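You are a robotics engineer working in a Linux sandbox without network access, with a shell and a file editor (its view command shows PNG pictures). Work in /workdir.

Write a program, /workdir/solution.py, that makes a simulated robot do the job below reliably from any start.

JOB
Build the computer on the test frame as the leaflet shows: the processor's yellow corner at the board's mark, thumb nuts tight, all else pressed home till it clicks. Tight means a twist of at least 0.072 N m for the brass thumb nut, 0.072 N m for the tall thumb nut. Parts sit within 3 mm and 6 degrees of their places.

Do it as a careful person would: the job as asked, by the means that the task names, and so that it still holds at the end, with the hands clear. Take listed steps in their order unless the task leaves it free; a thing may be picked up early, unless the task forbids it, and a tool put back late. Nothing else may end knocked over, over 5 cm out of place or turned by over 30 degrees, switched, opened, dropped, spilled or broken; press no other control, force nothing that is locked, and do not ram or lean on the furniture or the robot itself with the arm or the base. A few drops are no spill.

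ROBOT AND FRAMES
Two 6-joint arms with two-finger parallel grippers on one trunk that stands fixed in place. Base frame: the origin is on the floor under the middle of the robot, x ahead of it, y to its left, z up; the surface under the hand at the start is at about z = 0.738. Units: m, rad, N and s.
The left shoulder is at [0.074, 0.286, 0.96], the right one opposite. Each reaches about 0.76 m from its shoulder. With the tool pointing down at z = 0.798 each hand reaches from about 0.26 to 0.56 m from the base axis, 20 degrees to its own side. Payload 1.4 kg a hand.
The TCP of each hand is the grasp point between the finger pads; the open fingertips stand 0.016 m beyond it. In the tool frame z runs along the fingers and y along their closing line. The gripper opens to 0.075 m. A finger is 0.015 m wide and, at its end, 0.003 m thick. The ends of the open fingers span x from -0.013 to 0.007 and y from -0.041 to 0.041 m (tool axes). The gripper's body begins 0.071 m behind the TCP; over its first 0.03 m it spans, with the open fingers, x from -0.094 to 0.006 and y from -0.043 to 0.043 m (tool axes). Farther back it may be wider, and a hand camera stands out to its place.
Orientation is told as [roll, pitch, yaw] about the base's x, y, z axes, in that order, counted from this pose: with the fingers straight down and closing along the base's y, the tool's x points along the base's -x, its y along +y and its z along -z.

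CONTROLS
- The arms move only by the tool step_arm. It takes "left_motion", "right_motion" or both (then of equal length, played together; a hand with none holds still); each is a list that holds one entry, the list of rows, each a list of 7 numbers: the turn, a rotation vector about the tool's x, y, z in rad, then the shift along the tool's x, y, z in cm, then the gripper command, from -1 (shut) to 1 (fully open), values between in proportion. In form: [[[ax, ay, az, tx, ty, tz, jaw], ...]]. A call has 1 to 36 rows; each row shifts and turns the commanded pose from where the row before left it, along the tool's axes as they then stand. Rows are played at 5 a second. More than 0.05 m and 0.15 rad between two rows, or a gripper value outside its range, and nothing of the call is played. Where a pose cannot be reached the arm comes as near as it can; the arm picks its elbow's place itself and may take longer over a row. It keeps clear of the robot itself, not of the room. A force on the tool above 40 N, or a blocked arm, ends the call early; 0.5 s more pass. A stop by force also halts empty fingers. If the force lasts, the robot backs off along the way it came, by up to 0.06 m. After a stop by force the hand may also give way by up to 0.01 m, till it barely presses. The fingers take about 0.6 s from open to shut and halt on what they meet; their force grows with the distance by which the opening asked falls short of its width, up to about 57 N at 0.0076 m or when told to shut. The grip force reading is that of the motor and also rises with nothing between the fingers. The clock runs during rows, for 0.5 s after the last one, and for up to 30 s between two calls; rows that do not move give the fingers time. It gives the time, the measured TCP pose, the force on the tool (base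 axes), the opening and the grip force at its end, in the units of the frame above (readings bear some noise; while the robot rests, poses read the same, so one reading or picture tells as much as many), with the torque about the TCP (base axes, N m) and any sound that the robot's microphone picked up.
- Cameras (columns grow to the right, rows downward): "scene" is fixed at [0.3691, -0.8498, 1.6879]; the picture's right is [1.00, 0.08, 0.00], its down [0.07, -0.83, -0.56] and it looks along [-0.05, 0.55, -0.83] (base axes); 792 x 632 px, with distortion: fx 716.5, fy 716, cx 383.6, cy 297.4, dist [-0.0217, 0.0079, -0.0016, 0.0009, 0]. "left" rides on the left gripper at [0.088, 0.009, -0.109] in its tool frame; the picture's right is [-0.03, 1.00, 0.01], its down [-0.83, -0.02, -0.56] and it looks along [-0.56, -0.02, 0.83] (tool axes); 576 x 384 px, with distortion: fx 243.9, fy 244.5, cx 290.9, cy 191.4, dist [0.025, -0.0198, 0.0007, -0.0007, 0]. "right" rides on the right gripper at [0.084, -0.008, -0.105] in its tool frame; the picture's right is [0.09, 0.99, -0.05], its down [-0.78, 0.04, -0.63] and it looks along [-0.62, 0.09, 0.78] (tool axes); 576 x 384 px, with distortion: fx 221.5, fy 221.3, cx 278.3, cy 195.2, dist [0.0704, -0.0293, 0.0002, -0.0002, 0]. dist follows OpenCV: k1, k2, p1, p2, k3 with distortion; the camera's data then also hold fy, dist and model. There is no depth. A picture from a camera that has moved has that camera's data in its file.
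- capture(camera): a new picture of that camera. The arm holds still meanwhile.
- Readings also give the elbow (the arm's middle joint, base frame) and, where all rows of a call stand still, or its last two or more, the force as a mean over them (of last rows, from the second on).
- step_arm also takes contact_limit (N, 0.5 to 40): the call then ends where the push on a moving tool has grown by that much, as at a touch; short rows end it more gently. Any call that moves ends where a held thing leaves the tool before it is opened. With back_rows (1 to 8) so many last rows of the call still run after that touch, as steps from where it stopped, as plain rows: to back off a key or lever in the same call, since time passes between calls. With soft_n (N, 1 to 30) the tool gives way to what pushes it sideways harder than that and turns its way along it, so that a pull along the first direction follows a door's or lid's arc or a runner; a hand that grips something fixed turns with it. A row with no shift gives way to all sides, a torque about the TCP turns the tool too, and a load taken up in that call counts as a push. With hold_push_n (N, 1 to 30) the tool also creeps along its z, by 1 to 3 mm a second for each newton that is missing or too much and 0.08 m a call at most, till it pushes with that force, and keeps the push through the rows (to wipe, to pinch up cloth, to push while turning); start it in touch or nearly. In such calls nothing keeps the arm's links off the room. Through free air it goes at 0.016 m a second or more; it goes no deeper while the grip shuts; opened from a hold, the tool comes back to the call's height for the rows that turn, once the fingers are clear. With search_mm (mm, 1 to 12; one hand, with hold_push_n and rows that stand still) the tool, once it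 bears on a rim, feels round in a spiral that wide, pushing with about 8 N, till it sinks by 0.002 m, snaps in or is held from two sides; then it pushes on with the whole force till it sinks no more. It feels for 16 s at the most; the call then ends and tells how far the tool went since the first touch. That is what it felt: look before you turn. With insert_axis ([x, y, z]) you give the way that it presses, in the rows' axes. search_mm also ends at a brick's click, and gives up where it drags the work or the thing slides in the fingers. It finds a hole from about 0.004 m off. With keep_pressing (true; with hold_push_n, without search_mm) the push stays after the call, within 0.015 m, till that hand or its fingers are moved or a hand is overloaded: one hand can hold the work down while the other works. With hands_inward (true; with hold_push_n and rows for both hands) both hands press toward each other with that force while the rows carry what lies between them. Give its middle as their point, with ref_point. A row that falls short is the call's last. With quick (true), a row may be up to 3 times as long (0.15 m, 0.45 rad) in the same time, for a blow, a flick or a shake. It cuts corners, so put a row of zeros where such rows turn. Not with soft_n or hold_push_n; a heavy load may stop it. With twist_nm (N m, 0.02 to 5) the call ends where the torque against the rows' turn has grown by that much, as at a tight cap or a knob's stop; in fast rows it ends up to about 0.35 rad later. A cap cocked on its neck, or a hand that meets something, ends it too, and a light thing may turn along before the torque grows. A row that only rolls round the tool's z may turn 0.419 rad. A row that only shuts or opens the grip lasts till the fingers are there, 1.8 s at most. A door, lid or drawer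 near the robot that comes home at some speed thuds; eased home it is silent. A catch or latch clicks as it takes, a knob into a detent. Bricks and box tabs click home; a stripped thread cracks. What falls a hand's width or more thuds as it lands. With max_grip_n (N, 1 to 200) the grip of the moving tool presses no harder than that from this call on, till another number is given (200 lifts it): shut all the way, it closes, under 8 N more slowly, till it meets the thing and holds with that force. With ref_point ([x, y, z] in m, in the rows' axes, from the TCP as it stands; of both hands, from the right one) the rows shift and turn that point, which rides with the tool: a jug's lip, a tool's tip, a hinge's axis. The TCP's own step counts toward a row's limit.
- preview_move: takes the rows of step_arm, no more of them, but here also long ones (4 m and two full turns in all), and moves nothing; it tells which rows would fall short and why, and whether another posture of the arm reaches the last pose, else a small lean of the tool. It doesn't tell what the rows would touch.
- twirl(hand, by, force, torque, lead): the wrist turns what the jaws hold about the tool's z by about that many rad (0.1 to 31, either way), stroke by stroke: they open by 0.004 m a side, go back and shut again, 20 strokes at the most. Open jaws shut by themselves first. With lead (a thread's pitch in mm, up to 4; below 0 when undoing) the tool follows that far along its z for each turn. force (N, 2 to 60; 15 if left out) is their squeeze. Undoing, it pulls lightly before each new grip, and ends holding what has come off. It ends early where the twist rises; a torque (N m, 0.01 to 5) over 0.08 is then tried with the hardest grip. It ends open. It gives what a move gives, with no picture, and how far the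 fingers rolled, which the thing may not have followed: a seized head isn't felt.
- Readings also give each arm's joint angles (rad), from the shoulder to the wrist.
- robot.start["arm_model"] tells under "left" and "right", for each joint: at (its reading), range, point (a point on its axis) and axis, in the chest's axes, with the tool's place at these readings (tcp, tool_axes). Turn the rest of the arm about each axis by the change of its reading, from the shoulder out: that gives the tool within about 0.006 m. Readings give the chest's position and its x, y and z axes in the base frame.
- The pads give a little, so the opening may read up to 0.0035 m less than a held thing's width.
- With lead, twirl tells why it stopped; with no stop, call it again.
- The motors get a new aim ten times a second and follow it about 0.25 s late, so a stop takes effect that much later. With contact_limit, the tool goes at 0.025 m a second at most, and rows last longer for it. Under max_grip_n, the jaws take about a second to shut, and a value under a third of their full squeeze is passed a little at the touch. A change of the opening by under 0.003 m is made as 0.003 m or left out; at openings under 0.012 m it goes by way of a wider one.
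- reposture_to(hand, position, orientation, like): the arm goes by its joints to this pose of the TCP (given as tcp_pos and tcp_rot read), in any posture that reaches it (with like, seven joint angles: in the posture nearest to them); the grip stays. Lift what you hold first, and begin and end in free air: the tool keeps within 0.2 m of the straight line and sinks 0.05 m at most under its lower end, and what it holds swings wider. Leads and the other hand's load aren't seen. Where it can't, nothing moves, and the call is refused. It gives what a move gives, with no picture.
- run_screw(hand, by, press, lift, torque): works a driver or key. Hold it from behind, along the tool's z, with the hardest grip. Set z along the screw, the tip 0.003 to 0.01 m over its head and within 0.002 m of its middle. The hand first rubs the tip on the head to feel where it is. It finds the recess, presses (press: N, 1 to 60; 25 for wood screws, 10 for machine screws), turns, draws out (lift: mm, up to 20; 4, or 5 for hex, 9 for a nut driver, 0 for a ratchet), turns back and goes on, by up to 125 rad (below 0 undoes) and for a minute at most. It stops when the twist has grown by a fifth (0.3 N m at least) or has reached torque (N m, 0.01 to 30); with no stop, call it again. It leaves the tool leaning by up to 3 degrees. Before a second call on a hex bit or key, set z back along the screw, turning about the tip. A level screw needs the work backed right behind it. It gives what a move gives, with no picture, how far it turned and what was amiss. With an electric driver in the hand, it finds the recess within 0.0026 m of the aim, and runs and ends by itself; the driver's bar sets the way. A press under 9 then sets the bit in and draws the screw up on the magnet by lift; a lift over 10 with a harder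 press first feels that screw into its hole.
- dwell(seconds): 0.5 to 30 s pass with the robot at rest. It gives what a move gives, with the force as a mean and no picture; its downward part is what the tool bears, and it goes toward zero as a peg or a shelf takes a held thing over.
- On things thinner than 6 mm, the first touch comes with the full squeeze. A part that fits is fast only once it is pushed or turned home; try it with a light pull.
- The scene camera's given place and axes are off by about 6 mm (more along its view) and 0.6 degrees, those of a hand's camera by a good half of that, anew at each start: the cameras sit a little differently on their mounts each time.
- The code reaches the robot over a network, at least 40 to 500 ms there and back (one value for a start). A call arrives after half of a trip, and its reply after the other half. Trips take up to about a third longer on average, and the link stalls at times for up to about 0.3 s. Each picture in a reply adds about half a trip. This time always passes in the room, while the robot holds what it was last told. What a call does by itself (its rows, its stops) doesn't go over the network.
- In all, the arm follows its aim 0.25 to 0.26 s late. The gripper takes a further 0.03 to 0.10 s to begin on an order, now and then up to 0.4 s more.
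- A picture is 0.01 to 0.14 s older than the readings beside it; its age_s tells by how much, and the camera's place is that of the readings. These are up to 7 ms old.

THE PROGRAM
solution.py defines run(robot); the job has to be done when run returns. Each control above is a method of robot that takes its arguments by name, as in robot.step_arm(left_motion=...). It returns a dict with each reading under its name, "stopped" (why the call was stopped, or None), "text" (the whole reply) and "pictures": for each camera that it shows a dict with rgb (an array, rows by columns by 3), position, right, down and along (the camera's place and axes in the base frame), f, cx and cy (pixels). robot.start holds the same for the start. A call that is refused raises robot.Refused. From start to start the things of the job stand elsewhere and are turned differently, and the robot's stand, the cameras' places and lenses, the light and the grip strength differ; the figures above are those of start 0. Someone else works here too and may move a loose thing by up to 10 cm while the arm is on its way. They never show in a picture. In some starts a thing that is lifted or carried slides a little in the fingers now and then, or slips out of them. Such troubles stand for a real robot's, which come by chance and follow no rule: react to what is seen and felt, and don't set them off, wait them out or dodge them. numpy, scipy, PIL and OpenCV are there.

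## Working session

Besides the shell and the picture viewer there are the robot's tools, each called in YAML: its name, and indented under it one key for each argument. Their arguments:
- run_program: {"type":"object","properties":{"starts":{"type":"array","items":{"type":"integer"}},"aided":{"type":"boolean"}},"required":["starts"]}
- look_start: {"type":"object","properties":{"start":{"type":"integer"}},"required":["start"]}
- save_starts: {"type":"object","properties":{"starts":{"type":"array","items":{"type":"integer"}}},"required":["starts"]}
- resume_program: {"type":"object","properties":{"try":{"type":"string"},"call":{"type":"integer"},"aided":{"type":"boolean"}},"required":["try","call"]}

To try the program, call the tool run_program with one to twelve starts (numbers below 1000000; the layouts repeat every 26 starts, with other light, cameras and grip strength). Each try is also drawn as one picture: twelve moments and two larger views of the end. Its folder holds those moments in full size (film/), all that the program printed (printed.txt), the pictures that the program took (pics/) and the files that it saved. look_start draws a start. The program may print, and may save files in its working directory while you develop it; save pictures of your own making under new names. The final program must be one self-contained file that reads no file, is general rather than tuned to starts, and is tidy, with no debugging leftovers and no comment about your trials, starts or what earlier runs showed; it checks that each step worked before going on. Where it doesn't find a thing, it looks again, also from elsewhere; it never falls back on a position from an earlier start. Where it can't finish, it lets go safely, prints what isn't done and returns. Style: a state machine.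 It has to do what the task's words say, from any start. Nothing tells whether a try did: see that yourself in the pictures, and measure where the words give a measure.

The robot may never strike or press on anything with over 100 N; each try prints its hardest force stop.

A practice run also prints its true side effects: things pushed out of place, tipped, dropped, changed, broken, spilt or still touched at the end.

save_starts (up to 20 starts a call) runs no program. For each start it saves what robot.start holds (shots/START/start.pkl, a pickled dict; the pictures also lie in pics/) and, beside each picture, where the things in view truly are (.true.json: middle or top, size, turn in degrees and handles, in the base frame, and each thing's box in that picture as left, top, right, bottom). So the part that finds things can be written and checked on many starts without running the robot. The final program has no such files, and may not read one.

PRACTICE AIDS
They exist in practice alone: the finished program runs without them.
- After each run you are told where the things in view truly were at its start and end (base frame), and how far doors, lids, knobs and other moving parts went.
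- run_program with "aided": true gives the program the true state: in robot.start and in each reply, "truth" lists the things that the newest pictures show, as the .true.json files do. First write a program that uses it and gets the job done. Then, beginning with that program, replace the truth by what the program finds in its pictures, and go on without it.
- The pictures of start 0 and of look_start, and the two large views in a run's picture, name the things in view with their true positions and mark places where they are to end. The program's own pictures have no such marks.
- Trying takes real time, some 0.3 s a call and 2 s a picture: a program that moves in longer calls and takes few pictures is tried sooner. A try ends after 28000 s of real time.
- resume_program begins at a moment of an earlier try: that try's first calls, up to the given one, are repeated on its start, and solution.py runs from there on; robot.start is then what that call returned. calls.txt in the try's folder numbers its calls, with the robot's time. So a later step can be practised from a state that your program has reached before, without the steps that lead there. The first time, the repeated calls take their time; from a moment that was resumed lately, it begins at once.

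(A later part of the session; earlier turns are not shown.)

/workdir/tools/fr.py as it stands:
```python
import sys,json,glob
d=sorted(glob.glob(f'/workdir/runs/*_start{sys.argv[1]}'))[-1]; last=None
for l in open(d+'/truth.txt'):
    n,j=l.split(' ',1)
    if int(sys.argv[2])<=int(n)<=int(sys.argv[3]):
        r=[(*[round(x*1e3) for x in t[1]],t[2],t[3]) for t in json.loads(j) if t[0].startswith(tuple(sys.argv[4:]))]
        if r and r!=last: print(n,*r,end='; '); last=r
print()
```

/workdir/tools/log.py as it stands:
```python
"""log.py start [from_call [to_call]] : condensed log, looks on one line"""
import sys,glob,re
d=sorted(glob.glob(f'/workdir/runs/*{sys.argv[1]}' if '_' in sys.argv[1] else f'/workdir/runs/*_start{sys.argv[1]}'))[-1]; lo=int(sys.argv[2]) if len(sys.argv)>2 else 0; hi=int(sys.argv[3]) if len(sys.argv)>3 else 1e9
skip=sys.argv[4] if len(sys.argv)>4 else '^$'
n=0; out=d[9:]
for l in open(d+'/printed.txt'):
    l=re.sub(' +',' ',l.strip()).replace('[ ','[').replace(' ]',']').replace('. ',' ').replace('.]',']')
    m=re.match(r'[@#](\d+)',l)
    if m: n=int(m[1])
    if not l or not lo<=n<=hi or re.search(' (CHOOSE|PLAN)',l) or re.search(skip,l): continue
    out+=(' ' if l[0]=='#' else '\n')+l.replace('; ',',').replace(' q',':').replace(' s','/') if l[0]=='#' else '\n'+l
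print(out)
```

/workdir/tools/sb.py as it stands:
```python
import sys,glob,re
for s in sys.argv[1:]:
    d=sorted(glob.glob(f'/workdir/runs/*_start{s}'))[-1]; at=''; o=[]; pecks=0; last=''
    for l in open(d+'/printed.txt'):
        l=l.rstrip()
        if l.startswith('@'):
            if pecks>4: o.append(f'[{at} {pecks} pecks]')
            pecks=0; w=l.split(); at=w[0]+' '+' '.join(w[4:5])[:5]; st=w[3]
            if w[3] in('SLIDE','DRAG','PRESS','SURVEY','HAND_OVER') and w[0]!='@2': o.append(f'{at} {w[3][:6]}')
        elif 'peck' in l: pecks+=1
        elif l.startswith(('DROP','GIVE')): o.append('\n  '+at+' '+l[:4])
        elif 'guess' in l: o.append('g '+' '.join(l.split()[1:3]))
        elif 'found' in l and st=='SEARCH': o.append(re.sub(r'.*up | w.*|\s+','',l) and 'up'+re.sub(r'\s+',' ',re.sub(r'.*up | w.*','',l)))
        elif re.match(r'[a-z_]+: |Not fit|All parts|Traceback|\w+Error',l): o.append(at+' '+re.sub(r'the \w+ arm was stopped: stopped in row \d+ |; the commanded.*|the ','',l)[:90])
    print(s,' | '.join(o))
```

run_program:
  starts: [477,480,482,486,487,488,490,493,494,496,498,501]
  aided: true

```text
start 477: the program ran to its end; ended at 3673 s after 2244 calls; force stops 0; side effects: tc memory0 is still touched; picture: runs/070_start477/film.png
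truly, at the start (base frame, m): test frame middle [0.56, -0.034, 0.751], turned 162.0 degrees; mainboard middle [0.633, 0.218, 0.749], turned 174.0 degrees; processor middle [0.541, -0.551, 0.746], turned 75.0 degrees; heat sink middle [0.397, -0.347, 0.751], turned -128.0 degrees; brass thumb nut middle [0.319, -0.398, 0.74], turned -92.0 degrees; brass thumb nut middle [0.465, 0.139, 0.74], turned -169.0 degrees; brass thumb nut middle [0.427, 0.203, 0.74], turned 49.0 degrees; brass thumb nut middle [0.479, 0.234, 0.74], turned -111.0 degrees; storage module middle [0.416, -0.464, 0.74], turned -104.0 degrees; tall thumb nut middle [0.335, -0.493, 0.739], turned -171.0 degrees; tall thumb nut middle [0.383, -0.016, 0.739], turned 52.0 degrees; cooling fan middle [0.387, -0.192, 0.74], turned -31.0 degrees; fan guard middle [0.69, -0.408, 0.738], turned 77.0 degrees; memory module middle [0.58, -0.3, 0.753], turned -116.0 degrees; memory module middle [0.609, -0.314, 0.753], turned 64.0 degrees; network card middle [0.338, -0.252, 0.738], turned 154.0 degrees
truly, at the end (base frame, m): test frame middle [0.532, -0.028, 0.751], turned 176.0 degrees; mainboard middle [0.531, -0.028, 0.774], turned 176.0 degrees; heat sink middle [0.535, -0.041, 0.784], turned 176.0 degrees; brass thumb nut middle [0.613, 0.043, 0.77], turned -97.0 degrees; brass thumb nut middle [0.451, -0.098, 0.77], turned 96.0 degrees; brass thumb nut middle [0.461, 0.053, 0.77], turned -107.0 degrees; brass thumb nut middle [0.604, -0.087, 0.77], turned 18.0 degrees; storage module middle [0.464, -0.039, 0.767], turned -4.0 degrees; tall thumb nut middle [0.579, -0.043, 0.791], turned -38.0 degrees; tall thumb nut middle [0.492, -0.037, 0.791], turned -166.0 degrees; cooling fan middle [0.535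, -0.041, 0.803], turned -4.0 degrees; fan guard middle [0.535, -0.041, 0.811], turned 86.0 degrees; memory module middle [0.437, 0.11, 0.927], turned -91.0 degrees; memory module middle [0.441, 0.029, 0.794], turned 92.0 degrees; yellow boot stick middle [0.377, -0.075, 0.737], turned -10.0 degrees; slotted stand middle [0.417, 0.028, 0.763], turned -88.0 degrees

start 480: the program ran to its end; ended at 4266 s after 2022 calls; force stops 0; side effects: none; picture: runs/070_start480/film.png
truly, at the start (base frame, m): test frame middle [0.558, -0.025, 0.767], turned -71.0 degrees; mainboard middle [0.61, 0.262, 0.764], turned 70.0 degrees; processor middle [0.449, -0.245, 0.763], turned -120.0 degrees; heat sink middle [0.541, -0.234, 0.766], turned -79.0 degrees; brass thumb nut middle [0.398, 0.174, 0.756], turned 160.0 degrees; brass thumb nut middle [0.388, 0.243, 0.756], turned 157.0 degrees; brass thumb nut middle [0.375, -0.273, 0.756], turned -178.0 degrees; brass thumb nut middle [0.391, 0.334, 0.756], turned -103.0 degrees; storage module middle [0.665, -0.454, 0.757], turned -95.0 degrees; tall thumb nut middle [0.445, 0.244, 0.756], turned -178.0 degrees; tall thumb nut middle [0.348, -0.437, 0.755], turned -176.0 degrees; cooling fan middle [0.574, -0.374, 0.757], turned -157.0 degrees; fan guard middle [0.685, -0.352, 0.754], turned 3.0 degrees; memory module middle [0.695, -0.182, 0.769], turned 104.0 degrees; memory module middle [0.725, -0.175, 0.769], turned 104.0 degrees; network card middle [0.441, -0.443, 0.754], turned -30.0 degrees
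truly, at the end (base frame, m): test frame middle [0.524, -0.016, 0.767], turned -82.0 degrees; mainboard middle [0.524, -0.016, 0.788], turned -82.0 degrees; heat sink middle [0.534, -0.01, 0.798], turned -83.0 degrees; brass thumb nut middle [0.442, 0.045, 0.785], turned 68.0 degrees; brass thumb nut middle [0.565, 0.062, 0.785], turned -56.0 degrees; brass thumb nut middle [0.462, -0.098, 0.785], turned -110.0 degrees; brass thumb nut middle [0.605, -0.078, 0.785], turned -96.0 degrees; storage module middle [0.547, -0.076, 0.782], turned -82.0 degrees; tall thumb nut middle [0.54, -0.051, 0.804], turned -162.0 degrees; tall thumb nut middle [0.528, 0.031, 0.804], turned 81.0 degrees; cooling fan middle [0.534, -0.01, 0.817], turned -172.0 degrees; fan guard middle [0.534, -0.01, 0.824], turned 8.0 degrees; memory module middle [0.49, -0.021, 0.792], turned -82.0 degrees; memory module middle [0.468, -0.024, 0.792], turned -82.0 degrees; network card middle [0.517, 0.051, 0.798], turned -82.0 degrees; yellow boot stick middle [0.452, -0.026, 0.798], turned 99.0 degrees

start 482: the program ran to its end; ended at 3396 s after 1804 calls; force stops 0; side effects: none; picture: runs/070_start482/film.png
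truly, at the start (base frame, m): test frame middle [0.53, 0.086, 0.767], turned -75.0 degrees; mainboard middle [0.57, 0.368, 0.764], turned 72.0 degrees; processor middle [0.707, -0.233, 0.762], turned -59.0 degrees; heat sink middle [0.454, -0.216, 0.766], turned -85.0 degrees; brass thumb nut middle [0.417, 0.37, 0.756], turned -21.0 degrees; brass thumb nut middle [0.425, -0.332, 0.756], turned -122.0 degrees; brass thumb nut middle [0.405, -0.401, 0.756], turned -76.0 degrees; brass thumb nut middle [0.417, 0.26, 0.756], turned -82.0 degrees; storage module middle [0.38, -0.213, 0.756], turned 42.0 degrees; tall thumb nut middle [0.397, 0.035, 0.755], turned -126.0 degrees; tall thumb nut middle [0.395, 0.307, 0.755], turned 41.0 degrees; cooling fan middle [0.427, -0.103, 0.756], turned 49.0 degrees; fan guard middle [0.56, -0.439, 0.754], turned 168.0 degrees; memory module middle [0.573, -0.126, 0.769], turned 79.0 degrees; memory module middle [0.61, -0.145, 0.769], turned -96.0 degrees; network card middle [0.531, -0.311, 0.754], turned -30.0 degrees
truly, at the end (base frame, m): test frame middle [0.508, 0.109, 0.767], turned -73.0 degrees; mainboard middle [0.507, 0.11, 0.789], turned -73.0 degrees; heat sink middle [0.516, 0.117, 0.799], turned -73.0 degrees; brass thumb nut middle [0.537, 0.195, 0.785], turned 1.0 degrees; brass thumb nut middle [0.459, 0.018, 0.785], turned 149.0 degrees; brass thumb nut middle [0.599, 0.06, 0.785], turned 133.0 degrees; brass thumb nut middle [0.416, 0.158, 0.785], turned 126.0 degrees; storage module middle [0.54, 0.053, 0.782], turned 107.0 degrees; tall thumb nut middle [0.505, 0.158, 0.805], turned -109.0 degrees; tall thumb nut middle [0.529, 0.077, 0.805], turned 121.0 degrees; cooling fan middle [0.516, 0.117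, 0.817], turned 16.0 degrees; fan guard middle [0.516, 0.117, 0.824], turned -164.0 degrees; memory module middle [0.475, 0.1, 0.792], turned -73.0 degrees; memory module middle [0.453, 0.093, 0.792], turned -73.0 degrees; network card middle [0.49, 0.176, 0.798], turned -73.0 degrees; yellow boot stick middle [0.437, 0.088, 0.799], turned -74.0 degrees

start 486: the program ran to its end; ended at 2592 s after 1539 calls; force stops 0; side effects: none; picture: runs/070_start486/film.png
truly, at the start (base frame, m): test frame middle [0.48, 0.141, 0.75], turned -83.0 degrees; mainboard middle [0.487, 0.47, 0.747], turned -84.0 degrees; processor middle [0.349, -0.066, 0.745], turned -92.0 degrees; heat sink middle [0.465, -0.133, 0.749], turned -85.0 degrees; brass thumb nut middle [0.356, 0.274, 0.738], turned -98.0 degrees; brass thumb nut middle [0.477, 0.281, 0.738], turned -38.0 degrees; brass thumb nut middle [0.37, 0.368, 0.738], turned 89.0 degrees; brass thumb nut middle [0.27, 0.507, 0.738], turned -21.0 degrees; storage module middle [0.647, 0.107, 0.739], turned 107.0 degrees; tall thumb nut middle [0.378, -0.137, 0.738], turned 17.0 degrees; tall thumb nut middle [0.417, -0.288, 0.738], turned 72.0 degrees; cooling fan middle [0.736, -0.151, 0.739], turned -88.0 degrees; fan guard middle [0.549, -0.256, 0.736], turned 105.0 degrees; memory module middle [0.597, -0.073, 0.752], turned -82.0 degrees; memory module middle [0.63, -0.068, 0.752], turned -82.0 degrees; network card middle [0.347, 0.038, 0.736], turned 178.0 degrees
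truly, at the end (base frame, m): test frame middle [0.477, 0.143, 0.75], turned -83.0 degrees; mainboard middle [0.477, 0.143, 0.773], turned -83.0 degrees; heat sink middle [0.487, 0.15, 0.784], turned -83.0 degrees; brass thumb nut middle [0.39, 0.21, 0.769], turned 178.0 degrees; brass thumb nut middle [0.41, 0.056, 0.769], turned -174.0 degrees; brass thumb nut middle [0.522, 0.227, 0.769], turned 87.0 degrees; brass thumb nut middle [0.564, 0.076, 0.769], turned -164.0 degrees; storage module middle [0.501, 0.078, 0.766], turned 97.0 degrees; tall thumb nut middle [0.482, 0.194, 0.79], turned 2.0 degrees; tall thumb nut middle [0.493, 0.105, 0.79], turned 153.0 degrees; cooling fan middle [0.487, 0.15, 0.803], turned -83.0 degrees; fan guard middle [0.487, 0.15, 0.811], turned -83.0 degrees; memory module middle [0.441, 0.138, 0.776], turned -83.0 degrees; memory module middle [0.417, 0.135, 0.776], turned -82.0 degrees; network card middle [0.47, 0.215, 0.783], turned -83.0 degrees; yellow boot stick middle [0.4, 0.133, 0.784], turned 98.0 degrees

start 487: the program ran to its end; ended at 2275 s after 1517 calls; force stops 0; side effects: none; picture: runs/070_start487/film.png
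truly, at the start (base frame, m): test frame middle [0.517, 0.052, 0.76], turned -84.0 degrees; mainboard middle [0.607, 0.396, 0.757], turned -86.0 degrees; processor middle [0.406, -0.364, 0.755], turned -152.0 degrees; heat sink middle [0.449, -0.167, 0.759], turned -175.0 degrees; brass thumb nut middle [0.365, 0.192, 0.748], turned -23.0 degrees; brass thumb nut middle [0.326, -0.213, 0.748], turned -155.0 degrees; brass thumb nut middle [0.425, 0.223, 0.748], turned 157.0 degrees; brass thumb nut middle [0.406, 0.356, 0.748], turned 95.0 degrees; storage module middle [0.34, -0.128, 0.749], turned 145.0 degrees; tall thumb nut middle [0.457, 0.283, 0.748], turned -129.0 degrees; tall thumb nut middle [0.437, -0.256, 0.748], turned -52.0 degrees; cooling fan middle [0.337, -0.282, 0.749], turned -148.0 degrees; fan guard middle [0.432, -0.492, 0.747], turned 93.0 degrees; memory module middle [0.572, -0.236, 0.762], turned -111.0 degrees; memory module middle [0.603, -0.248, 0.762], turned 69.0 degrees; network card middle [0.357, 0.022, 0.747], turned -73.0 degrees
truly, at the end (base frame, m): test frame middle [0.497, 0.017, 0.76], turned -105.0 degrees; mainboard middle [0.496, 0.018, 0.782], turned -105.0 degrees; processor middle [0.406, -0.364, 0.755], turned -152.0 degrees; heat sink middle [0.449, -0.167, 0.759], turned -175.0 degrees; brass thumb nut middle [0.442, 0.11, 0.778], turned -103.0 degrees; brass thumb nut middle [0.404, -0.037, 0.778], turned -148.0 degrees; brass thumb nut middle [0.568, 0.077, 0.778], turned -153.0 degrees; brass thumb nut middle [0.551, -0.075, 0.778], turned 30.0 degrees; storage module middle [0.34, -0.128, 0.749], turned 145.0 degrees; tall thumb nut middle [0.457, 0.283, 0.748], turned -129.0 degrees; tall thumb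 nut middle [0.437, -0.256, 0.748], turned -52.0 degrees; cooling fan middle [0.337, -0.282, 0.749], turned -148.0 degrees; fan guard middle [0.432, -0.492, 0.747], turned 93.0 degrees; memory module middle [0.572, -0.237, 0.762], turned -111.0 degrees; memory module middle [0.603, -0.248, 0.762], turned 69.0 degrees; network card middle [0.357, 0.022, 0.747], turned -73.0 degrees

start 488: the program ran to its end; ended at 4749 s after 2247 calls; force stops 0; side effects: none; picture: runs/070_start488/film.png
truly, at the start (base frame, m): test frame middle [0.542, 0.063, 0.757], turned -71.0 degrees; mainboard middle [0.601, 0.475, 0.755], turned 53.0 degrees; processor middle [0.432, -0.152, 0.753], turned 75.0 degrees; heat sink middle [0.521, -0.136, 0.757], turned -81.0 degrees; brass thumb nut middle [0.586, -0.26, 0.746], turned -139.0 degrees; brass thumb nut middle [0.454, 0.283, 0.746], turned -147.0 degrees; brass thumb nut middle [0.517, 0.226, 0.746], turned 90.0 degrees; brass thumb nut middle [0.425, 0.311, 0.746], turned 20.0 degrees; storage module middle [0.468, 0.193, 0.747], turned -58.0 degrees; tall thumb nut middle [0.424, -0.051, 0.746], turned -86.0 degrees; tall thumb nut middle [0.414, -0.267, 0.746], turned -150.0 degrees; cooling fan middle [0.537, -0.331, 0.747], turned -151.0 degrees; fan guard middle [0.623, -0.36, 0.745], turned 61.0 degrees; memory module middle [0.654, -0.129, 0.759], turned 80.0 degrees; memory module middle [0.684, -0.134, 0.759], turned 80.0 degrees; network card middle [0.76, -0.178, 0.745], turned -45.0 degrees
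truly, at the end (base frame, m): test frame middle [0.509, 0.075, 0.757], turned -70.0 degrees; mainboard middle [0.509, 0.075, 0.779], turned -70.0 degrees; heat sink middle [0.517, 0.083, 0.789], turned -70.0 degrees; brass thumb nut middle [0.533, 0.16, 0.775], turned 28.0 degrees; brass thumb nut middle [0.417, 0.117, 0.775], turned 169.0 degrees; brass thumb nut middle [0.602, 0.032, 0.775], turned 143.0 degrees; storage module middle [0.545, 0.021, 0.773], turned 110.0 degrees; tall thumb nut middle [0.504, 0.122, 0.795], turned -54.0 degrees; tall thumb nut middle [0.532, 0.044, 0.795], turned 64.0 degrees; cooling fan middle [0.517, 0.083, 0.807], turned -159.0 degrees; fan guard middle [0.517, 0.083, 0.814], turned 111.0 degrees; memory module middle [0.478, 0.063, 0.782], turned -70.0 degrees; memory module middle [0.457, 0.055, 0.782], turned -70.0 degrees; network card middle [0.488, 0.139, 0.788], turned -69.0 degrees; yellow boot stick middle [0.441, 0.05, 0.789], turned -69.0 degrees

start 490: the program ran to its end; ended at 2779 s after 1745 calls; force stops 0; side effects: none; picture: runs/070_start490/film.png
truly, at the start (base frame, m): test frame middle [0.553, 0.124, 0.761], turned -90.0 degrees; mainboard middle [0.579, 0.4, 0.758], turned 104.0 degrees; processor middle [0.36, 0.073, 0.756], turned 121.0 degrees; heat sink middle [0.509, -0.067, 0.761], turned -73.0 degrees; brass thumb nut middle [0.529, -0.311, 0.75], turned -9.0 degrees; brass thumb nut middle [0.324, 0.305, 0.75], turned 137.0 degrees; brass thumb nut middle [0.349, 0.333, 0.75], turned 23.0 degrees; storage module middle [0.366, -0.076, 0.751], turned -86.0 degrees; tall thumb nut middle [0.376, 0.155, 0.75], turned -42.0 degrees; tall thumb nut middle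 [0.544, -0.167, 0.75], turned -113.0 degrees; cooling fan middle [0.484, -0.227, 0.751], turned -116.0 degrees; fan guard middle [0.615, -0.397, 0.748], turned 169.0 degrees; memory module middle [0.633, -0.174, 0.763], turned 101.0 degrees; memory module middle [0.662, -0.168, 0.763], turned -79.0 degrees; network card middle [0.354, -0.216, 0.748], turned 152.0 degrees; yellow boot stick middle [0.599, -0.233, 0.768], turned 89.0 degrees
truly, at the end (base frame, m): test frame middle [0.536, 0.15, 0.761], turned -107.0 degrees; mainboard middle [0.535, 0.15, 0.783], turned -107.0 degrees; heat sink middle [0.547, 0.152, 0.793], turned -107.0 degrees; brass thumb nut middle [0.488, 0.241, 0.779], turned -134.0 degrees; brass thumb nut middle [0.583, 0.059, 0.779], turned 18.0 degrees; brass thumb nut middle [0.445, 0.103, 0.779], turned -11.0 degrees; brass thumb nut middle [0.607, 0.204, 0.779], turned -139.0 degrees; storage module middle [0.531, 0.086, 0.776], turned -107.0 degrees; tall thumb nut middle [0.56, 0.191, 0.799], turned -172.0 degrees; tall thumb nut middle [0.535, 0.112, 0.799], turned -34.0 degrees; cooling fan middle [0.547, 0.152, 0.811], turned -107.0 degrees; fan guard middle [0.547, 0.152, 0.818], turned 162.0 degrees; memory module middle [0.504, 0.16, 0.786], turned -107.0 degrees; memory module middle [0.482, 0.167, 0.786], turned -108.0 degrees; network card middle [0.558, 0.214, 0.792], turned -107.0 degrees; yellow boot stick middle [0.466, 0.172, 0.793], turned -108.0 degrees

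start 493: the program ran to its end; ended at 1569 s after 866 calls; force stops 0; side effects: none; picture: runs/070_start493/film.png
truly, at the start (base frame, m): test frame middle [0.565, 0.275, 0.766], turned 7.0 degrees; mainboard middle [0.584, 0.51, 0.764], turned 129.0 degrees; processor middle [0.343, -0.004, 0.762], turned -68.0 degrees; heat sink middle [0.603, -0.278, 0.766], turned -25.0 degrees; brass thumb nut middle [0.393, 0.379, 0.755], turned 166.0 degrees; brass thumb nut middle [0.431, 0.399, 0.755], turned -93.0 degrees; brass thumb nut middle [0.505, -0.109, 0.755], turned 107.0 degrees; brass thumb nut middle [0.404, 0.571, 0.755], turned -44.0 degrees; storage module middle [0.358, 0.278, 0.756], turned -21.0 degrees; tall thumb nut middle [0.363, -0.112, 0.755], turned 103.0 degrees; tall thumb nut middle [0.437, 0.504, 0.755], turned 42.0 degrees; cooling fan middle [0.758, -0.165, 0.756], turned 25.0 degrees; fan guard middle [0.439, -0.188, 0.753], turned -81.0 degrees; memory module middle [0.501, -0.002, 0.768], turned 103.0 degrees; memory module middle [0.555, 0.014, 0.768], turned -76.0 degrees; network card middle [0.644, 0.093, 0.753], turned 111.0 degrees
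truly, at the end (base frame, m): test frame middle [0.583, 0.301, 0.766], turned -11.0 degrees; mainboard middle [0.582, 0.301, 0.788], turned -11.0 degrees; processor middle [0.343, -0.004, 0.762], turned -68.0 degrees; heat sink middle [0.603, -0.278, 0.766], turned -25.0 degrees; brass thumb nut middle [0.496, 0.243, 0.784], turned 16.0 degrees; brass thumb nut middle [0.521, 0.367, 0.784], turned -98.0 degrees; brass thumb nut middle [0.641, 0.214, 0.784], turned -67.0 degrees; brass thumb nut middle [0.669, 0.359, 0.784], turned -111.0 degrees; storage module middle [0.358, 0.278, 0.756], turned -21.0 degrees; tall thumb nut middle [0.437, 0.504, 0.755], turned 42.0 degrees; cooling fan middle [0.758, -0.165, 0.756], turned 25.0 degrees; fan guard middle [0.439, -0.188, 0.753], turned -81.0 degrees; memory module middle [0.501, -0.002, 0.768], turned 103.0 degrees; memory module middle [0.555, 0.014, 0.768], turned -76.0 degrees; network card middle [0.644, 0.093, 0.753], turned 111.0 degrees; computer leaflet middle [0.829, 0.131, 0.887], turned -96.0 degrees

start 494: the program ran to its end; ended at 2286 s after 1462 calls; force stops 0; side effects: none; picture: runs/070_start494/film.png
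truly, at the start (base frame, m): test frame middle [0.433, -0.068, 0.756], turned 169.0 degrees; mainboard middle [0.434, 0.176, 0.753], turned -168.0 degrees; processor middle [0.358, -0.302, 0.751], turned -99.0 degrees; heat sink middle [0.452, -0.297, 0.755], turned -5.0 degrees; brass thumb nut middle [0.326, 0.064, 0.744], turned 63.0 degrees; brass thumb nut middle [0.294, -0.306, 0.744], turned 75.0 degrees; brass thumb nut middle [0.389, 0.335, 0.744], turned -174.0 degrees; brass thumb nut middle [0.474, 0.305, 0.744], turned 100.0 degrees; storage module middle [0.282, -0.41, 0.745], turned -71.0 degrees; tall thumb nut middle [0.32, 0.138, 0.744], turned -120.0 degrees; tall thumb nut middle [0.282, -0.499, 0.744], turned -125.0 degrees; cooling fan middle [0.382, -0.452, 0.745], turned -2.0 degrees; fan guard middle [0.316, -0.597, 0.743], turned -63.0 degrees; memory module middle [0.593, -0.36, 0.757], turned 90.0 degrees; memory module middle [0.624, -0.36, 0.757], turned 90.0 degrees; network card middle [0.466, -0.438, 0.743], turned -18.0 degrees
truly, at the end (base frame, m): test frame middle [0.43, -0.067, 0.756], turned 170.0 degrees; mainboard middle [0.429, -0.067, 0.778], turned 170.0 degrees; heat sink middle [0.431, -0.079, 0.788], turned -10.0 degrees; brass thumb nut middle [0.37, 0.019, 0.774], turned 136.0 degrees; brass thumb nut middle [0.344, -0.126, 0.774], turned 125.0 degrees; brass thumb nut middle [0.515, -0.007, 0.774], turned 173.0 degrees; brass thumb nut middle [0.493, -0.132, 0.774], turned -66.0 degrees; storage module middle [0.363, -0.071, 0.771], turned -10.0 degrees; tall thumb nut middle [0.39, -0.071, 0.794], turned 37.0 degrees; tall thumb nut middle [0.474, -0.086, 0.794], turned -167.0 degrees; cooling fan middle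 [0.431, -0.079, 0.806], turned 80.0 degrees; fan guard middle [0.431, -0.079, 0.814], turned -100.0 degrees; memory module middle [0.435, -0.033, 0.781], turned 170.0 degrees; memory module middle [0.439, -0.011, 0.781], turned 170.0 degrees; network card middle [0.497, -0.081, 0.787], turned 170.0 degrees; yellow boot stick middle [0.442, 0.006, 0.788], turned 170.0 degrees

start 496: the program ran to its end; ended at 3972 s after 2044 calls; force stops 0; side effects: none; picture: runs/070_start496/film.png
truly, at the start (base frame, m): test frame middle [0.52, 0.021, 0.766], turned -130.0 degrees; mainboard middle [0.762, 0.15, 0.763], turned -146.0 degrees; processor middle [0.325, -0.021, 0.761], turned 23.0 degrees; heat sink middle [0.364, -0.109, 0.766], turned -158.0 degrees; brass thumb nut middle [0.262, -0.037, 0.754], turned 102.0 degrees; brass thumb nut middle [0.61, 0.3, 0.754], turned 90.0 degrees; brass thumb nut middle [0.682, 0.411, 0.754], turned -108.0 degrees; brass thumb nut middle [0.217, -0.08, 0.754], turned -12.0 degrees; storage module middle [0.259, -0.256, 0.755], turned -172.0 degrees; tall thumb nut middle [0.575, 0.229, 0.754], turned 173.0 degrees; tall thumb nut middle [0.657, 0.285, 0.754], turned 46.0 degrees; cooling fan middle [0.26, -0.434, 0.755], turned 12.0 degrees; fan guard middle [0.319, -0.189, 0.753], turned -26.0 degrees; memory module middle [0.46, -0.205, 0.768], turned -142.0 degrees; memory module middle [0.48, -0.232, 0.768], turned 38.0 degrees; network card middle [0.409, -0.372, 0.753], turned -143.0 degrees
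truly, at the end (base frame, m): test frame middle [0.517, 0.051, 0.766], turned -113.0 degrees; mainboard middle [0.516, 0.051, 0.789], turned -112.0 degrees; heat sink middle [0.528, 0.052, 0.8], turned -112.0 degrees; brass thumb nut middle [0.416, 0.01, 0.785], turned -154.0 degrees; brass thumb nut middle [0.475, 0.152, 0.785], turned 101.0 degrees; brass thumb nut middle [0.597, 0.101, 0.785], turned 154.0 degrees; brass thumb nut middle [0.558, -0.049, 0.785], turned 167.0 degrees; storage module middle [0.505, -0.017, 0.783], turned -112.0 degrees; tall thumb nut middle [0.546, 0.092, 0.806], turned 35.0 degrees; tall thumb nut middle [0.512, 0.01, 0.806], turned -155.0 degrees; cooling fan middle [0.528, 0.052, 0.819], turned 157.0 degrees; fan guard middle [0.528, 0.052, 0.827], turned -23.0 degrees; memory module middle [0.483, 0.065, 0.792], turned -112.0 degrees; memory module middle [0.461, 0.074, 0.792], turned -113.0 degrees; network card middle [0.546, 0.117, 0.799], turned -112.0 degrees; yellow boot stick middle [0.445, 0.08, 0.8], turned -112.0 degrees

start 498: the program ran to its end; ended at 3503 s after 1991 calls; force stops 0; side effects: none; picture: runs/070_start498/film.png
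truly, at the start (base frame, m): test frame middle [0.62, 0.019, 0.768], turned -28.0 degrees; mainboard middle [0.63, 0.268, 0.765], turned 14.0 degrees; processor middle [0.4, -0.057, 0.764], turned -122.0 degrees; heat sink middle [0.471, -0.167, 0.767], turned -157.0 degrees; brass thumb nut middle [0.35, -0.194, 0.756], turned 157.0 degrees; brass thumb nut middle [0.433, 0.188, 0.756], turned 75.0 degrees; brass thumb nut middle [0.473, 0.279, 0.756], turned 162.0 degrees; brass thumb nut middle [0.37, -0.128, 0.756], turned 46.0 degrees; storage module middle [0.374, -0.333, 0.757], turned 101.0 degrees; tall thumb nut middle [0.475, 0.4, 0.756], turned 83.0 degrees; tall thumb nut middle [0.473, 0.226, 0.756], turned -83.0 degrees; cooling fan middle [0.571, -0.473, 0.757], turned 16.0 degrees; fan guard middle [0.633, -0.356, 0.755], turned 81.0 degrees; memory module middle [0.601, -0.226, 0.769], turned 78.0 degrees; memory module middle [0.631, -0.232, 0.769], turned -102.0 degrees; network card middle [0.45, -0.294, 0.755], turned -55.0 degrees
truly, at the end (base frame, m): test frame middle [0.615, 0.009, 0.768], turned -30.0 degrees; mainboard middle [0.615, 0.009, 0.79], turned -30.0 degrees; processor middle [0.617, 0.021, 0.781], turned -30.0 degrees; heat sink middle [0.616, 0.022, 0.8], turned 149.0 degrees; brass thumb nut middle [0.577, 0.093, 0.786], turned 139.0 degrees; brass thumb nut middle [0.718, 0.036, 0.786], turned -2.0 degrees; brass thumb nut middle [0.513, -0.019, 0.786], turned 68.0 degrees; storage module middle [0.679, -0.01, 0.784], turned 150.0 degrees; tall thumb nut middle [0.579, 0.043, 0.806], turned 2.0 degrees; cooling fan middle [0.616, 0.022, 0.819], turned 60.0 degrees; fan guard middle [0.616, 0.022, 0.826], turned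 59.0 degrees; memory module middle [0.598, -0.021, 0.793], turned -30.0 degrees; memory module middle [0.586, -0.041, 0.793], turned -30.0 degrees; network card middle [0.555, 0.046, 0.799], turned -30.0 degrees; yellow boot stick middle [0.578, -0.056, 0.8], turned -30.0 degrees

start 501: the program ran to its end; ended at 3409 s after 2074 calls; force stops 1, the hardest at 40 N; side effects: none; picture: runs/070_start501/film.png
truly, at the start (base frame, m): test frame middle [0.527, 0.138, 0.767], turned 166.0 degrees; mainboard middle [0.577, 0.402, 0.764], turned -178.0 degrees; processor middle [0.385, 0.021, 0.763], turned -111.0 degrees; heat sink middle [0.503, -0.107, 0.766], turned -85.0 degrees; brass thumb nut middle [0.416, 0.244, 0.756], turned -77.0 degrees; brass thumb nut middle [0.486, 0.286, 0.756], turned 110.0 degrees; brass thumb nut middle [0.35, -0.166, 0.756], turned -20.0 degrees; brass thumb nut middle [0.467, 0.33, 0.756], turned 51.0 degrees; storage module middle [0.398, 0.168, 0.757], turned 176.0 degrees; tall thumb nut middle [0.46, 0.407, 0.755], turned 44.0 degrees; tall thumb nut middle [0.501, -0.347, 0.755], turned -45.0 degrees; cooling fan middle [0.756, -0.242, 0.757], turned 29.0 degrees; fan guard middle [0.365, -0.261, 0.754], turned 36.0 degrees; memory module middle [0.639, -0.164, 0.769], turned 101.0 degrees; memory module middle [0.67, -0.158, 0.769], turned 101.0 degrees; network card middle [0.599, -0.338, 0.754], turned 21.0 degrees
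truly, at the end (base frame, m): test frame middle [0.498, 0.132, 0.767], turned 148.0 degrees; mainboard middle [0.498, 0.132, 0.789], turned 148.0 degrees; heat sink middle [0.496, 0.12, 0.799], turned -33.0 degrees; brass thumb nut middle [0.475, 0.233, 0.785], turned 7.0 degrees; brass thumb nut middle [0.397, 0.109, 0.785], turned -177.0 degrees; brass thumb nut middle [0.532, 0.048, 0.785], turned 166.0 degrees; brass thumb nut middle [0.599, 0.155, 0.785], turned 47.0 degrees; storage module middle [0.436, 0.154, 0.783], turned -32.0 degrees; tall thumb nut middle [0.461, 0.143, 0.805], turned 102.0 degrees; tall thumb nut middle [0.532, 0.098, 0.805], turned 72.0 degrees; cooling fan middle [0.496, 0.12, 0.817], turned 57.0 degrees; fan guard middle [0.496, 0.12, 0.825], turned 57.0 degrees; memory module middle [0.517, 0.161, 0.792], turned 148.0 degrees; memory module middle [0.529, 0.18, 0.792], turned 148.0 degrees; network card middle [0.555, 0.094, 0.798], turned 148.0 degrees; yellow boot stick middle [0.537, 0.194, 0.799], turned 148.0 degrees
```

```bash
cd /workdir; grep -h "^END" runs/070_*/printed.txt | tr '\n' ' '; echo; python tools/sb.py 477 480 482 486 487 488 490 493 494 496 498 501 | sed 's/@[0-9]* \(memor\|netwo\) HAND_O | //g; s/@[0-9]* \(fan\|proce\) PRESS | //g' | cut -c1-1500
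```

```text
END @2244 t3672 real5380 MB371  END @2022 t4266 real5415 MB362  END @1804 t3395 real4399 MB442  END @1539 t2592 real3539 MB352  END @1517 t2275 real2960 MB360  END @2247 t4749 real5492 MB420  END @1745 t2779 real3765 MB364  END @866 t1568 real2397 MB363  END @1462 t2286 real3025 MB357  END @2044 t3971 real4802 MB364  END @1991 t3503 real4582 MB354  END @2074 t3409 real4132 MB357  
477 [@155 brass 16 pecks] | [@361 brass 5 pecks] | [@575 brass 6 pecks] | @780 mainb SLIDE | [@1282 proce 14 pecks] | [@1445 tall 6 pecks] | @1948 memor insert: something keeps memory module far above its seat | [@1948 memor 5 pecks] | @2042 memor hand_over: left arm was stopped: out of reach | @2078 memor insert: mainboard does not show where it was | @2095 memor insert: mainboard does not show where it was | @2162 memor insert: mainboard does not show where it was | @2180 memor insert: mainboard does not show where it was | @2219 memor HAND_O
480 [@293 brass 6 pecks] | @662 mainb SLIDE | @691 mainb SLIDE | @1343 tall take: tall thumb nut lies otherwise than was thought | [@1368 tall 6 pecks] | [@1621 fan 5 pecks] | @1679 slott SLIDE | @1907 boot HAND_O | @1997 slott SLIDE | @2019 slott All parts are fitted.
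482 @111 brass take: brass thumb nut is not where it was | g 1.13 1.10 | up[ 1. -0. 0.] | [@427 brass 8 pecks] | @593 mainb SLIDE | @1592 slott SLIDE | @1696 netwo take: (right hand): held thing left tool | g 1.78 1.77 | up[1. 0.1 0. ] | @1738 netwo hand_over: no clear way for left hand | @1801 netwo All parts are fitted.
486 [@392 brass 14 pecks] | @801 stora DRAG | @867 stora PRESS | [@923 tall 5 pecks] | @1333 slott SLIDE | @1535 netwo All parts are fitted.
487 @70 mainb take: jaws stopped at 0.0 mm on mainboard | g 1.21 1.21 | up[-0. 0. 1.] | [@141 brass 8 pecks] | [@325 brass 27 pecks] | @454 brass tighten: jaws missed brass thumb nut | @495 brass tighten: jaws missed brass thumb nut | @563 brass tighten: jaws missed brass thumb nut | @626 brass tighten: jaws missed brass thumb nut | @984 mainb SLIDE | @1083 brass tighten: (right hand): held thing left tool | @1261 brass tighten: (right hand): held thing left tool | @1296 brass tighten: (right hand): held thing left tool | @1328 brass tighten: jaws missed brass thumb nut | @1367 brass tighten: (right hand): held thing left tool | @1409 brass tighten: (right hand): held thing left tool | @1445 brass tighten: (right hand): held thing left tool | @1479 brass tighten: (right hand): held thing left tool
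488 [@148 brass 12 pecks] | @354 brass tighten: (right hand): held thing left tool | @439 brass tighten: (right hand): held thing left tool | @556 brass tighten: (left hand): held thing left tool | @696 mainb SLIDE | @1059 proce take: (left hand): held thing left tool | g 1.76 1.76 | up[ 0. -0. 1.] | [@1119 proce 5 pecks] | @1173 stora plan: storage module is not where it was thought to be | g 0.51 0.49 | up[-0.8 -0. 0.6] | [@1275 heat 6 pecks] | [@1665 fan 7 pecks] | @1731 boot set_down: boot stick did not stay where it was set down | g 1.46 1.45 | up[-0. -1. -0.] | @1759 slott SLIDE | @2108 boot HAND_O | @2156 netwo DRAG | @2228 slott SLIDE | @2244 slott All parts are fitted.
490 @478 brass tighten: (left hand): held thing left tool | @653 mainb SLIDE | @1042 tall tighten: (left hand): held thing left tool | @1494 slott SLIDE | @1713 slott SLIDE | @1740 slott All parts are fitted.
493 [@272 brass 9 pecks] | @856 brass check: mainboard does not show where it was | @857 brass Traceback (most recent call last):
494 [@115 brass 8 pecks] | [@259 brass 8 pecks] | [@440 brass 7 pecks] | @1248 slott SLIDE | @1357 memor PRESS | @1458 netwo All parts are fitted.
496 @70 mainb DRAG | @136 brass insert: brass thumb nut does not go into its seat | [@136 brass 28 pecks] | [@412 brass 5 pecks] | @768 mainb SLIDE | @863 brass tighten: (left hand): held thing left tool | @1050 proce take: jaws stopped at 0.0 mm on processor | g 1.37 1.37 | up[ 0. -0. 1.] | @1286 tall tighten: left arm was stopped: out of reach | [@1924 boot 8 pecks] | @2040 netwo All parts are fitted.
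498 @302 brass tighten: (left hand): held thing left tool | @478 mainb SLIDE | @728 mainb SLIDE | @754 mainb SLIDE | @1135 tall insert: left arm was stopped: out of reach | @1167 tall insert: left arm was stopped: out of reach | @1365 tall tighten: (left hand): held thing left tool | @1515 tall tighten: (left hand): held thing left tool | @1721 slott SLIDE | @1773 memor PRESS | @1847 memor PRESS | @1964 mainb SLIDE | @1987 mainb All parts are fitted.
501 [@119 brass 5 pecks] | @451 brass tighten: (left hand): force on tool passed its limit at 40 N (readings are from after stop | @696 brass tighten: jaws missed brass thumb nut | @728 brass tighten: jaws missed brass thumb nut | @770 brass tighten: (left hand): held thing left tool | @1278 tall tighten: jaws missed tall thumb nut | @1462 cooli DRAG | @1477 cooli DRAG | @1669 slott SLIDE | @1720 memor PRESS | @1794 boot take: boot stick is not where it was | g 1.67 1.65 | up[ 0. -1. -0.] | @1814 boot take: jaws stopped at 0.0 mm on boot stick | g 1.74 1.74 | up[ 0. -1. 0.] | @1849 boot take: jaws stopped at 0.2 mm on boot stick | g 1.57 1.56 | up[ 0. -1. 0.] | @1893 boot HAND_O | @1948 mainb SLIDE | @2055 slott SLIDE | @2071 slott All parts are fitted.
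```

```bash
cd /workdir && python tools/log.py 493 690 870 | cut -c1-260 | tail -36; python tools/fr.py 493 100 870 mainboard | cut -c1-900
```

```text
runs/070_start493 #708 l mainb:71/3,test - #727 l mainb:73/8,test - #746 l mainb:72/6,test - #765 l mainb:72/9,test - #784 l mainb:72/9,test - #803 l mainb:70/6,test - #822 l mainb:72/10,test -
twist 7.2 0.253
@856 t1553 real2385 CHECK brass thumb nut #857 l mainb NO:24/3586,test -
check: the mainboard does not show where it was
@857 t1553 real2386 RECOVER brass thumb nut #862 l mainb NO:18/381 #864 l mainb NO:17/88 #866 l mainb NO:19/62
Traceback (most recent call last):
File "/workdir/dev/run.py", line 80, in drive
Pk(open(f'ck{P.n}.pkl','wb')).dump((b,state))
~~~~~~~~~~~~~~~~~~~~~~~~~~~~~~~~~~^^^^^^^^^^^
File "/workdir/dev/run.py", line 40, in persistent_id
if isinstance(o,Grasp): return next(('g',k.name,(k.grasps+k.presses).index(o)) for k in KIT if o in k.grasps+k.presses)
~~~~^^^^^^^^^^^^^^^^^^^^^^^^^^^^^^^^^^^^^^^^^^^^^^^^^^^^^^^^^^^^^^^^^^^^^^^^^^^^^^^^^^^^
StopIteration
END @866 t1568 real2397 MB363
101 (565, 275, 788, 7.0, 0); 129 (564, 275, 788, 7.0, 0); 209 (563, 275, 788, 7.0, 0); 339 (563, 274, 788, 7.0, 0); 358 (563, 275, 788, 7.0, 0); 384 (562, 275, 788, 7.0, 0); 412 (562, 276, 788, 7.0, 0); 689 (561, 276, 788, 7.0, 0); 708 (561, 277, 788, 7.0, 0); 765 (560, 277, 788, 7.0, 0); 784 (560, 278, 788, 7.0, 0); 857 (582, 301, 788, -11.0, 0); 
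```

```bash
cd /workdir && grep -h "stroke\|twist\|^tighten\|TIGHTEN\|sits" runs/070_start487/printed.txt | cut -c1-60 | tr -s ' ' | tr '\n' '|' | sed 's/ t[0-9]* real[0-9]* TIGHTEN brass thumb nut//g' | cut -c1-2500; echo; awk '$1>=1262 && $1<=1292' runs/070_start487/moves.txt | sed 's/| bias[^|]*//'; grep -h '!! 12[6-9]' runs/070_start487/printed.txt | cut -c1-300
```

```text
 sits [-0.7 -3.5 -1.6 -0.3 -0.7 0.7]| sits [-27.3 73.3 5.2 -1.1 -0.1 4.8]|@188 | stroke left 0.0 200.0| twist 7.2 0.222| sits [-5.4 12.4 0.5 -0.3 -0.1 1.1]| sits [ 16.6 112. -1.4 -3. 0.4 2.3]| sits [ 8.9 29.4 -2.4 -1. 0.2 3.7]|@454 | stroke right 20.0 190.0|tighten: the jaws missed the brass thumb nut| sits [ -4.1 -11.8 0.7 -0.7 0.3 3.8]|@495 | stroke right 20.0 200.0| twist 1.6 0.002|tighten: the jaws missed the brass thumb nut| sits [-7.2 -8.7 -0.4 -0.5 0.3 3.1]|@563 | stroke right 20.0 200.0| twist 3.8 -0.021|tighten: the jaws missed the brass thumb nut| sits [-6.1 -8.6 -0.4 -0.5 0.3 2.7]|@626 | stroke right 20.0 200.0| twist 5.5 0.013|tighten: the jaws missed the brass thumb nut| sits [ -3.8 -11.3 -0.7 -0.4 0.4 2.3]|@679 | stroke right 20.0 200.0| twist 6.6 0.009| twist 7.1 0.033| twist 7.7 0.055| twist 8.2 0.227| sits [-7. 7.6 -1.7 -0.3 0. 0.3]| sits [18.3 98.4 -9.3 -0.4 0.1 2.8]|@834 | stroke left 30.0 120.0| twist 7.7 0.211| sits [-5.6 -2.5 -0.1 -0.1 0.3 0.5]| sits [-3.5 1.9 -6.7 -0.6 -0.6 3.5]|@1083 | stroke right 35.0 80.0|tighten: the right arm was stopped: stopped in row 12 (right| sits [ 0.6 -3.6 -0.2 -0.5 -0. 0.4]|@1261 | stroke right 35.0 110.0| twist 7.1 0.030|tighten: the right arm was stopped: stopped in row 17 (right| sits [ 2. -8.4 0.1 -0.4 -0.1 0.5]|@1296 | stroke right 30.0 110.0|tighten: the right arm was stopped: stopped in row 2 (right | sits [-0.5 -3.5 0.2 -0.4 -0. 0.2]|@1328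 | stroke right 30.0 110.0| twist 7.4 -0.044|tighten: the jaws missed the brass thumb nut| sits [-2. -3.7 -0. -0.3 0. 0.2]|@1367 | stroke right 30.0 110.0| twist 7.4 0.003|tighten: the right arm was stopped: stopped in row 12 (right| sits [-0.5 -6.2 -0. -0.3 0. 0.1]|@1409 | stroke right 35.0 110.0| twist 7.7 0.031|tighten: the right arm was stopped: stopped in row 13 (right| sits [-0.8 -4.6 0.1 -0.3 -0. 0.3]|@1445 | stroke right 35.0 110.0| twist 8.0 -0.003|tighten: the right arm was stopped: stopped in row 13 (right| sits [-1.9 -4.8 0.3 -0.3 -0. 0.3]|@1479 | stroke right 35.0 110.0| twist 8.3 -0.013|tighten: the right arm was stopped: stopped in row 13 (right|

1262 r q 291 1012 -599 -630 516 995 | lag -1 15 3 -2 11 9 | op 21.0 F 1.7 1.0 0.9
1264 r q 311 1006 -545 -681 519 1004 | lag 6 -19 5 -7 9 1 | op 21.0 F -1.3 -0.7 -0.2
1266 r q 319 1055 -541 -722 510 992 | lag 7 13 -11 -15 -9 -13 | op 21.0 F -10.6 -3.9 1.3
1267 r q 323 1054 -557 -735 517 987 | lag 4 -24 -9 -4 8 -11 | op 21.0 F -7.7 -2.6 -0.8
1268 r q 317 1046 -546 -733 508 981 | lag -1 -17 6 4 -8 -6 | op 21.0 F 12.8 2.2 -1.9
1269 r q 320 1047 -538 -742 515 986 | lag 0 19 0 5 9 5 | op 21.0 F 1.4 0.8 2.4
1271 r q 389 869 -159 -1213 169 297 | lag 5 -20 8 7 6 -8 | op 21.0 F 7.6 2.1 -1.9
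1272 r q 389 869 -159 -1213 170 297 | lag 5 -20 8 7 6 -8 | op 21.0 F 7.4 2.3 -0.7
1273 r q 411 857 -132 -1239 71 148 | lag 6 -20 13 -6 3 -10 | op 21.0 F 6.7 1.2 -1.6
1274 r q 434 852 -119 -1255 -30 -3 | lag 5 -20 11 -4 2 -7 | op 21.0 F 0.2 -0.7 -0.7
1275 r q 459 852 -124 -1239 -125 -150 | lag 3 17 -17 14 -7 -8 | op 21.0 F -5.0 -2.8 1.3
1276 r q 481 864 -150 -1199 -229 -304 | lag 3 19 -22 14 -3 -4 | op 21.0 F -6.1 -3.9 0.6
1277 r q 481 864 -150 -1199 -229 -304 | lag 3 19 -21 15 -3 -4 | op 21.0 F -4.9 -3.9 1.4
1278 r q 385 869 -153 -1184 183 298 | lag -1 16 -19 -1 14 5 | op 21.0 F -7.1 -3.4 0.2
1279 r q 384 876 -166 -1175 182 298 | lag 0 8 -6 -10 15 6 | op 0.0 F -5.5 -2.2 0.7
1280 r q 412 862 -121 -1241 84 143 | lag 4 -22 4 -11 -9 -5 | op 0.0 F -1.5 -1.1 -1.3
1281 r q 436 854 -109 -1259 -22 2 | lag 3 -18 2 -6 -6 -13 | op 0.0 F 4.3 1.6 -1.8
1282 r q 458 856 -127 -1235 -125 -150 | lag 4 18 -12 5 -6 -8 | op 0.0 F -3.4 -2.6 1.3
1283 r q 481 872 -157 -1199 -226 -302 | lag 3 16 -13 9 -5 -7 | op 0.0 F 3.5 0.6 -0.2
1284 r q 481 873 -159 -1192 -220 -308 | lag 3 15 -11 2 -11 -1 | op 21.0 F -2.8 -1.5 0.3
1285 r q 385 871 -154 -1187 178 297 | lag -2 14 -17 2 19 7 | op 21.0 F -8.6 -2.7 0.2
1286 r q 320 1050 -544 -730 515 984 | lag -4 16 -13 9 8 6 | op 21.0 F -2.7 -0.7 -0.3
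1288 r q 318 1051 -545 -733 517 984 | lag -2 14 -12 11 6 7 | op 11.5 F -8.2 -0.6 0.3
1289 r q 526 936 -305 -1008 -419 -653 | lag 26 130 -250 282 -138 -342 | op 0.0 F -1.2 -0.2 1.6
1290 l q 934 -45 209 -129 17 33 | lag 40 -24 67 -45 -14 -27 | op 21.3 F 0.0 -0.7 0.0
1291 r q 525 936 -306 -1007 -418 -653 | lag 1 0 1 -1 -1 0 | op 0.0 F -0.6 -1.4 -0.2
1292 r q 567 792 -213 -937 -436 -696 | lag 6 -18 5 13 -13 -6 | op 0.0 F 3.6 2.6 -1.4
   !! 1289 ['stopped in row 17 (right hand): the held thing left the tool; the commanded pose is now the measured one']
```

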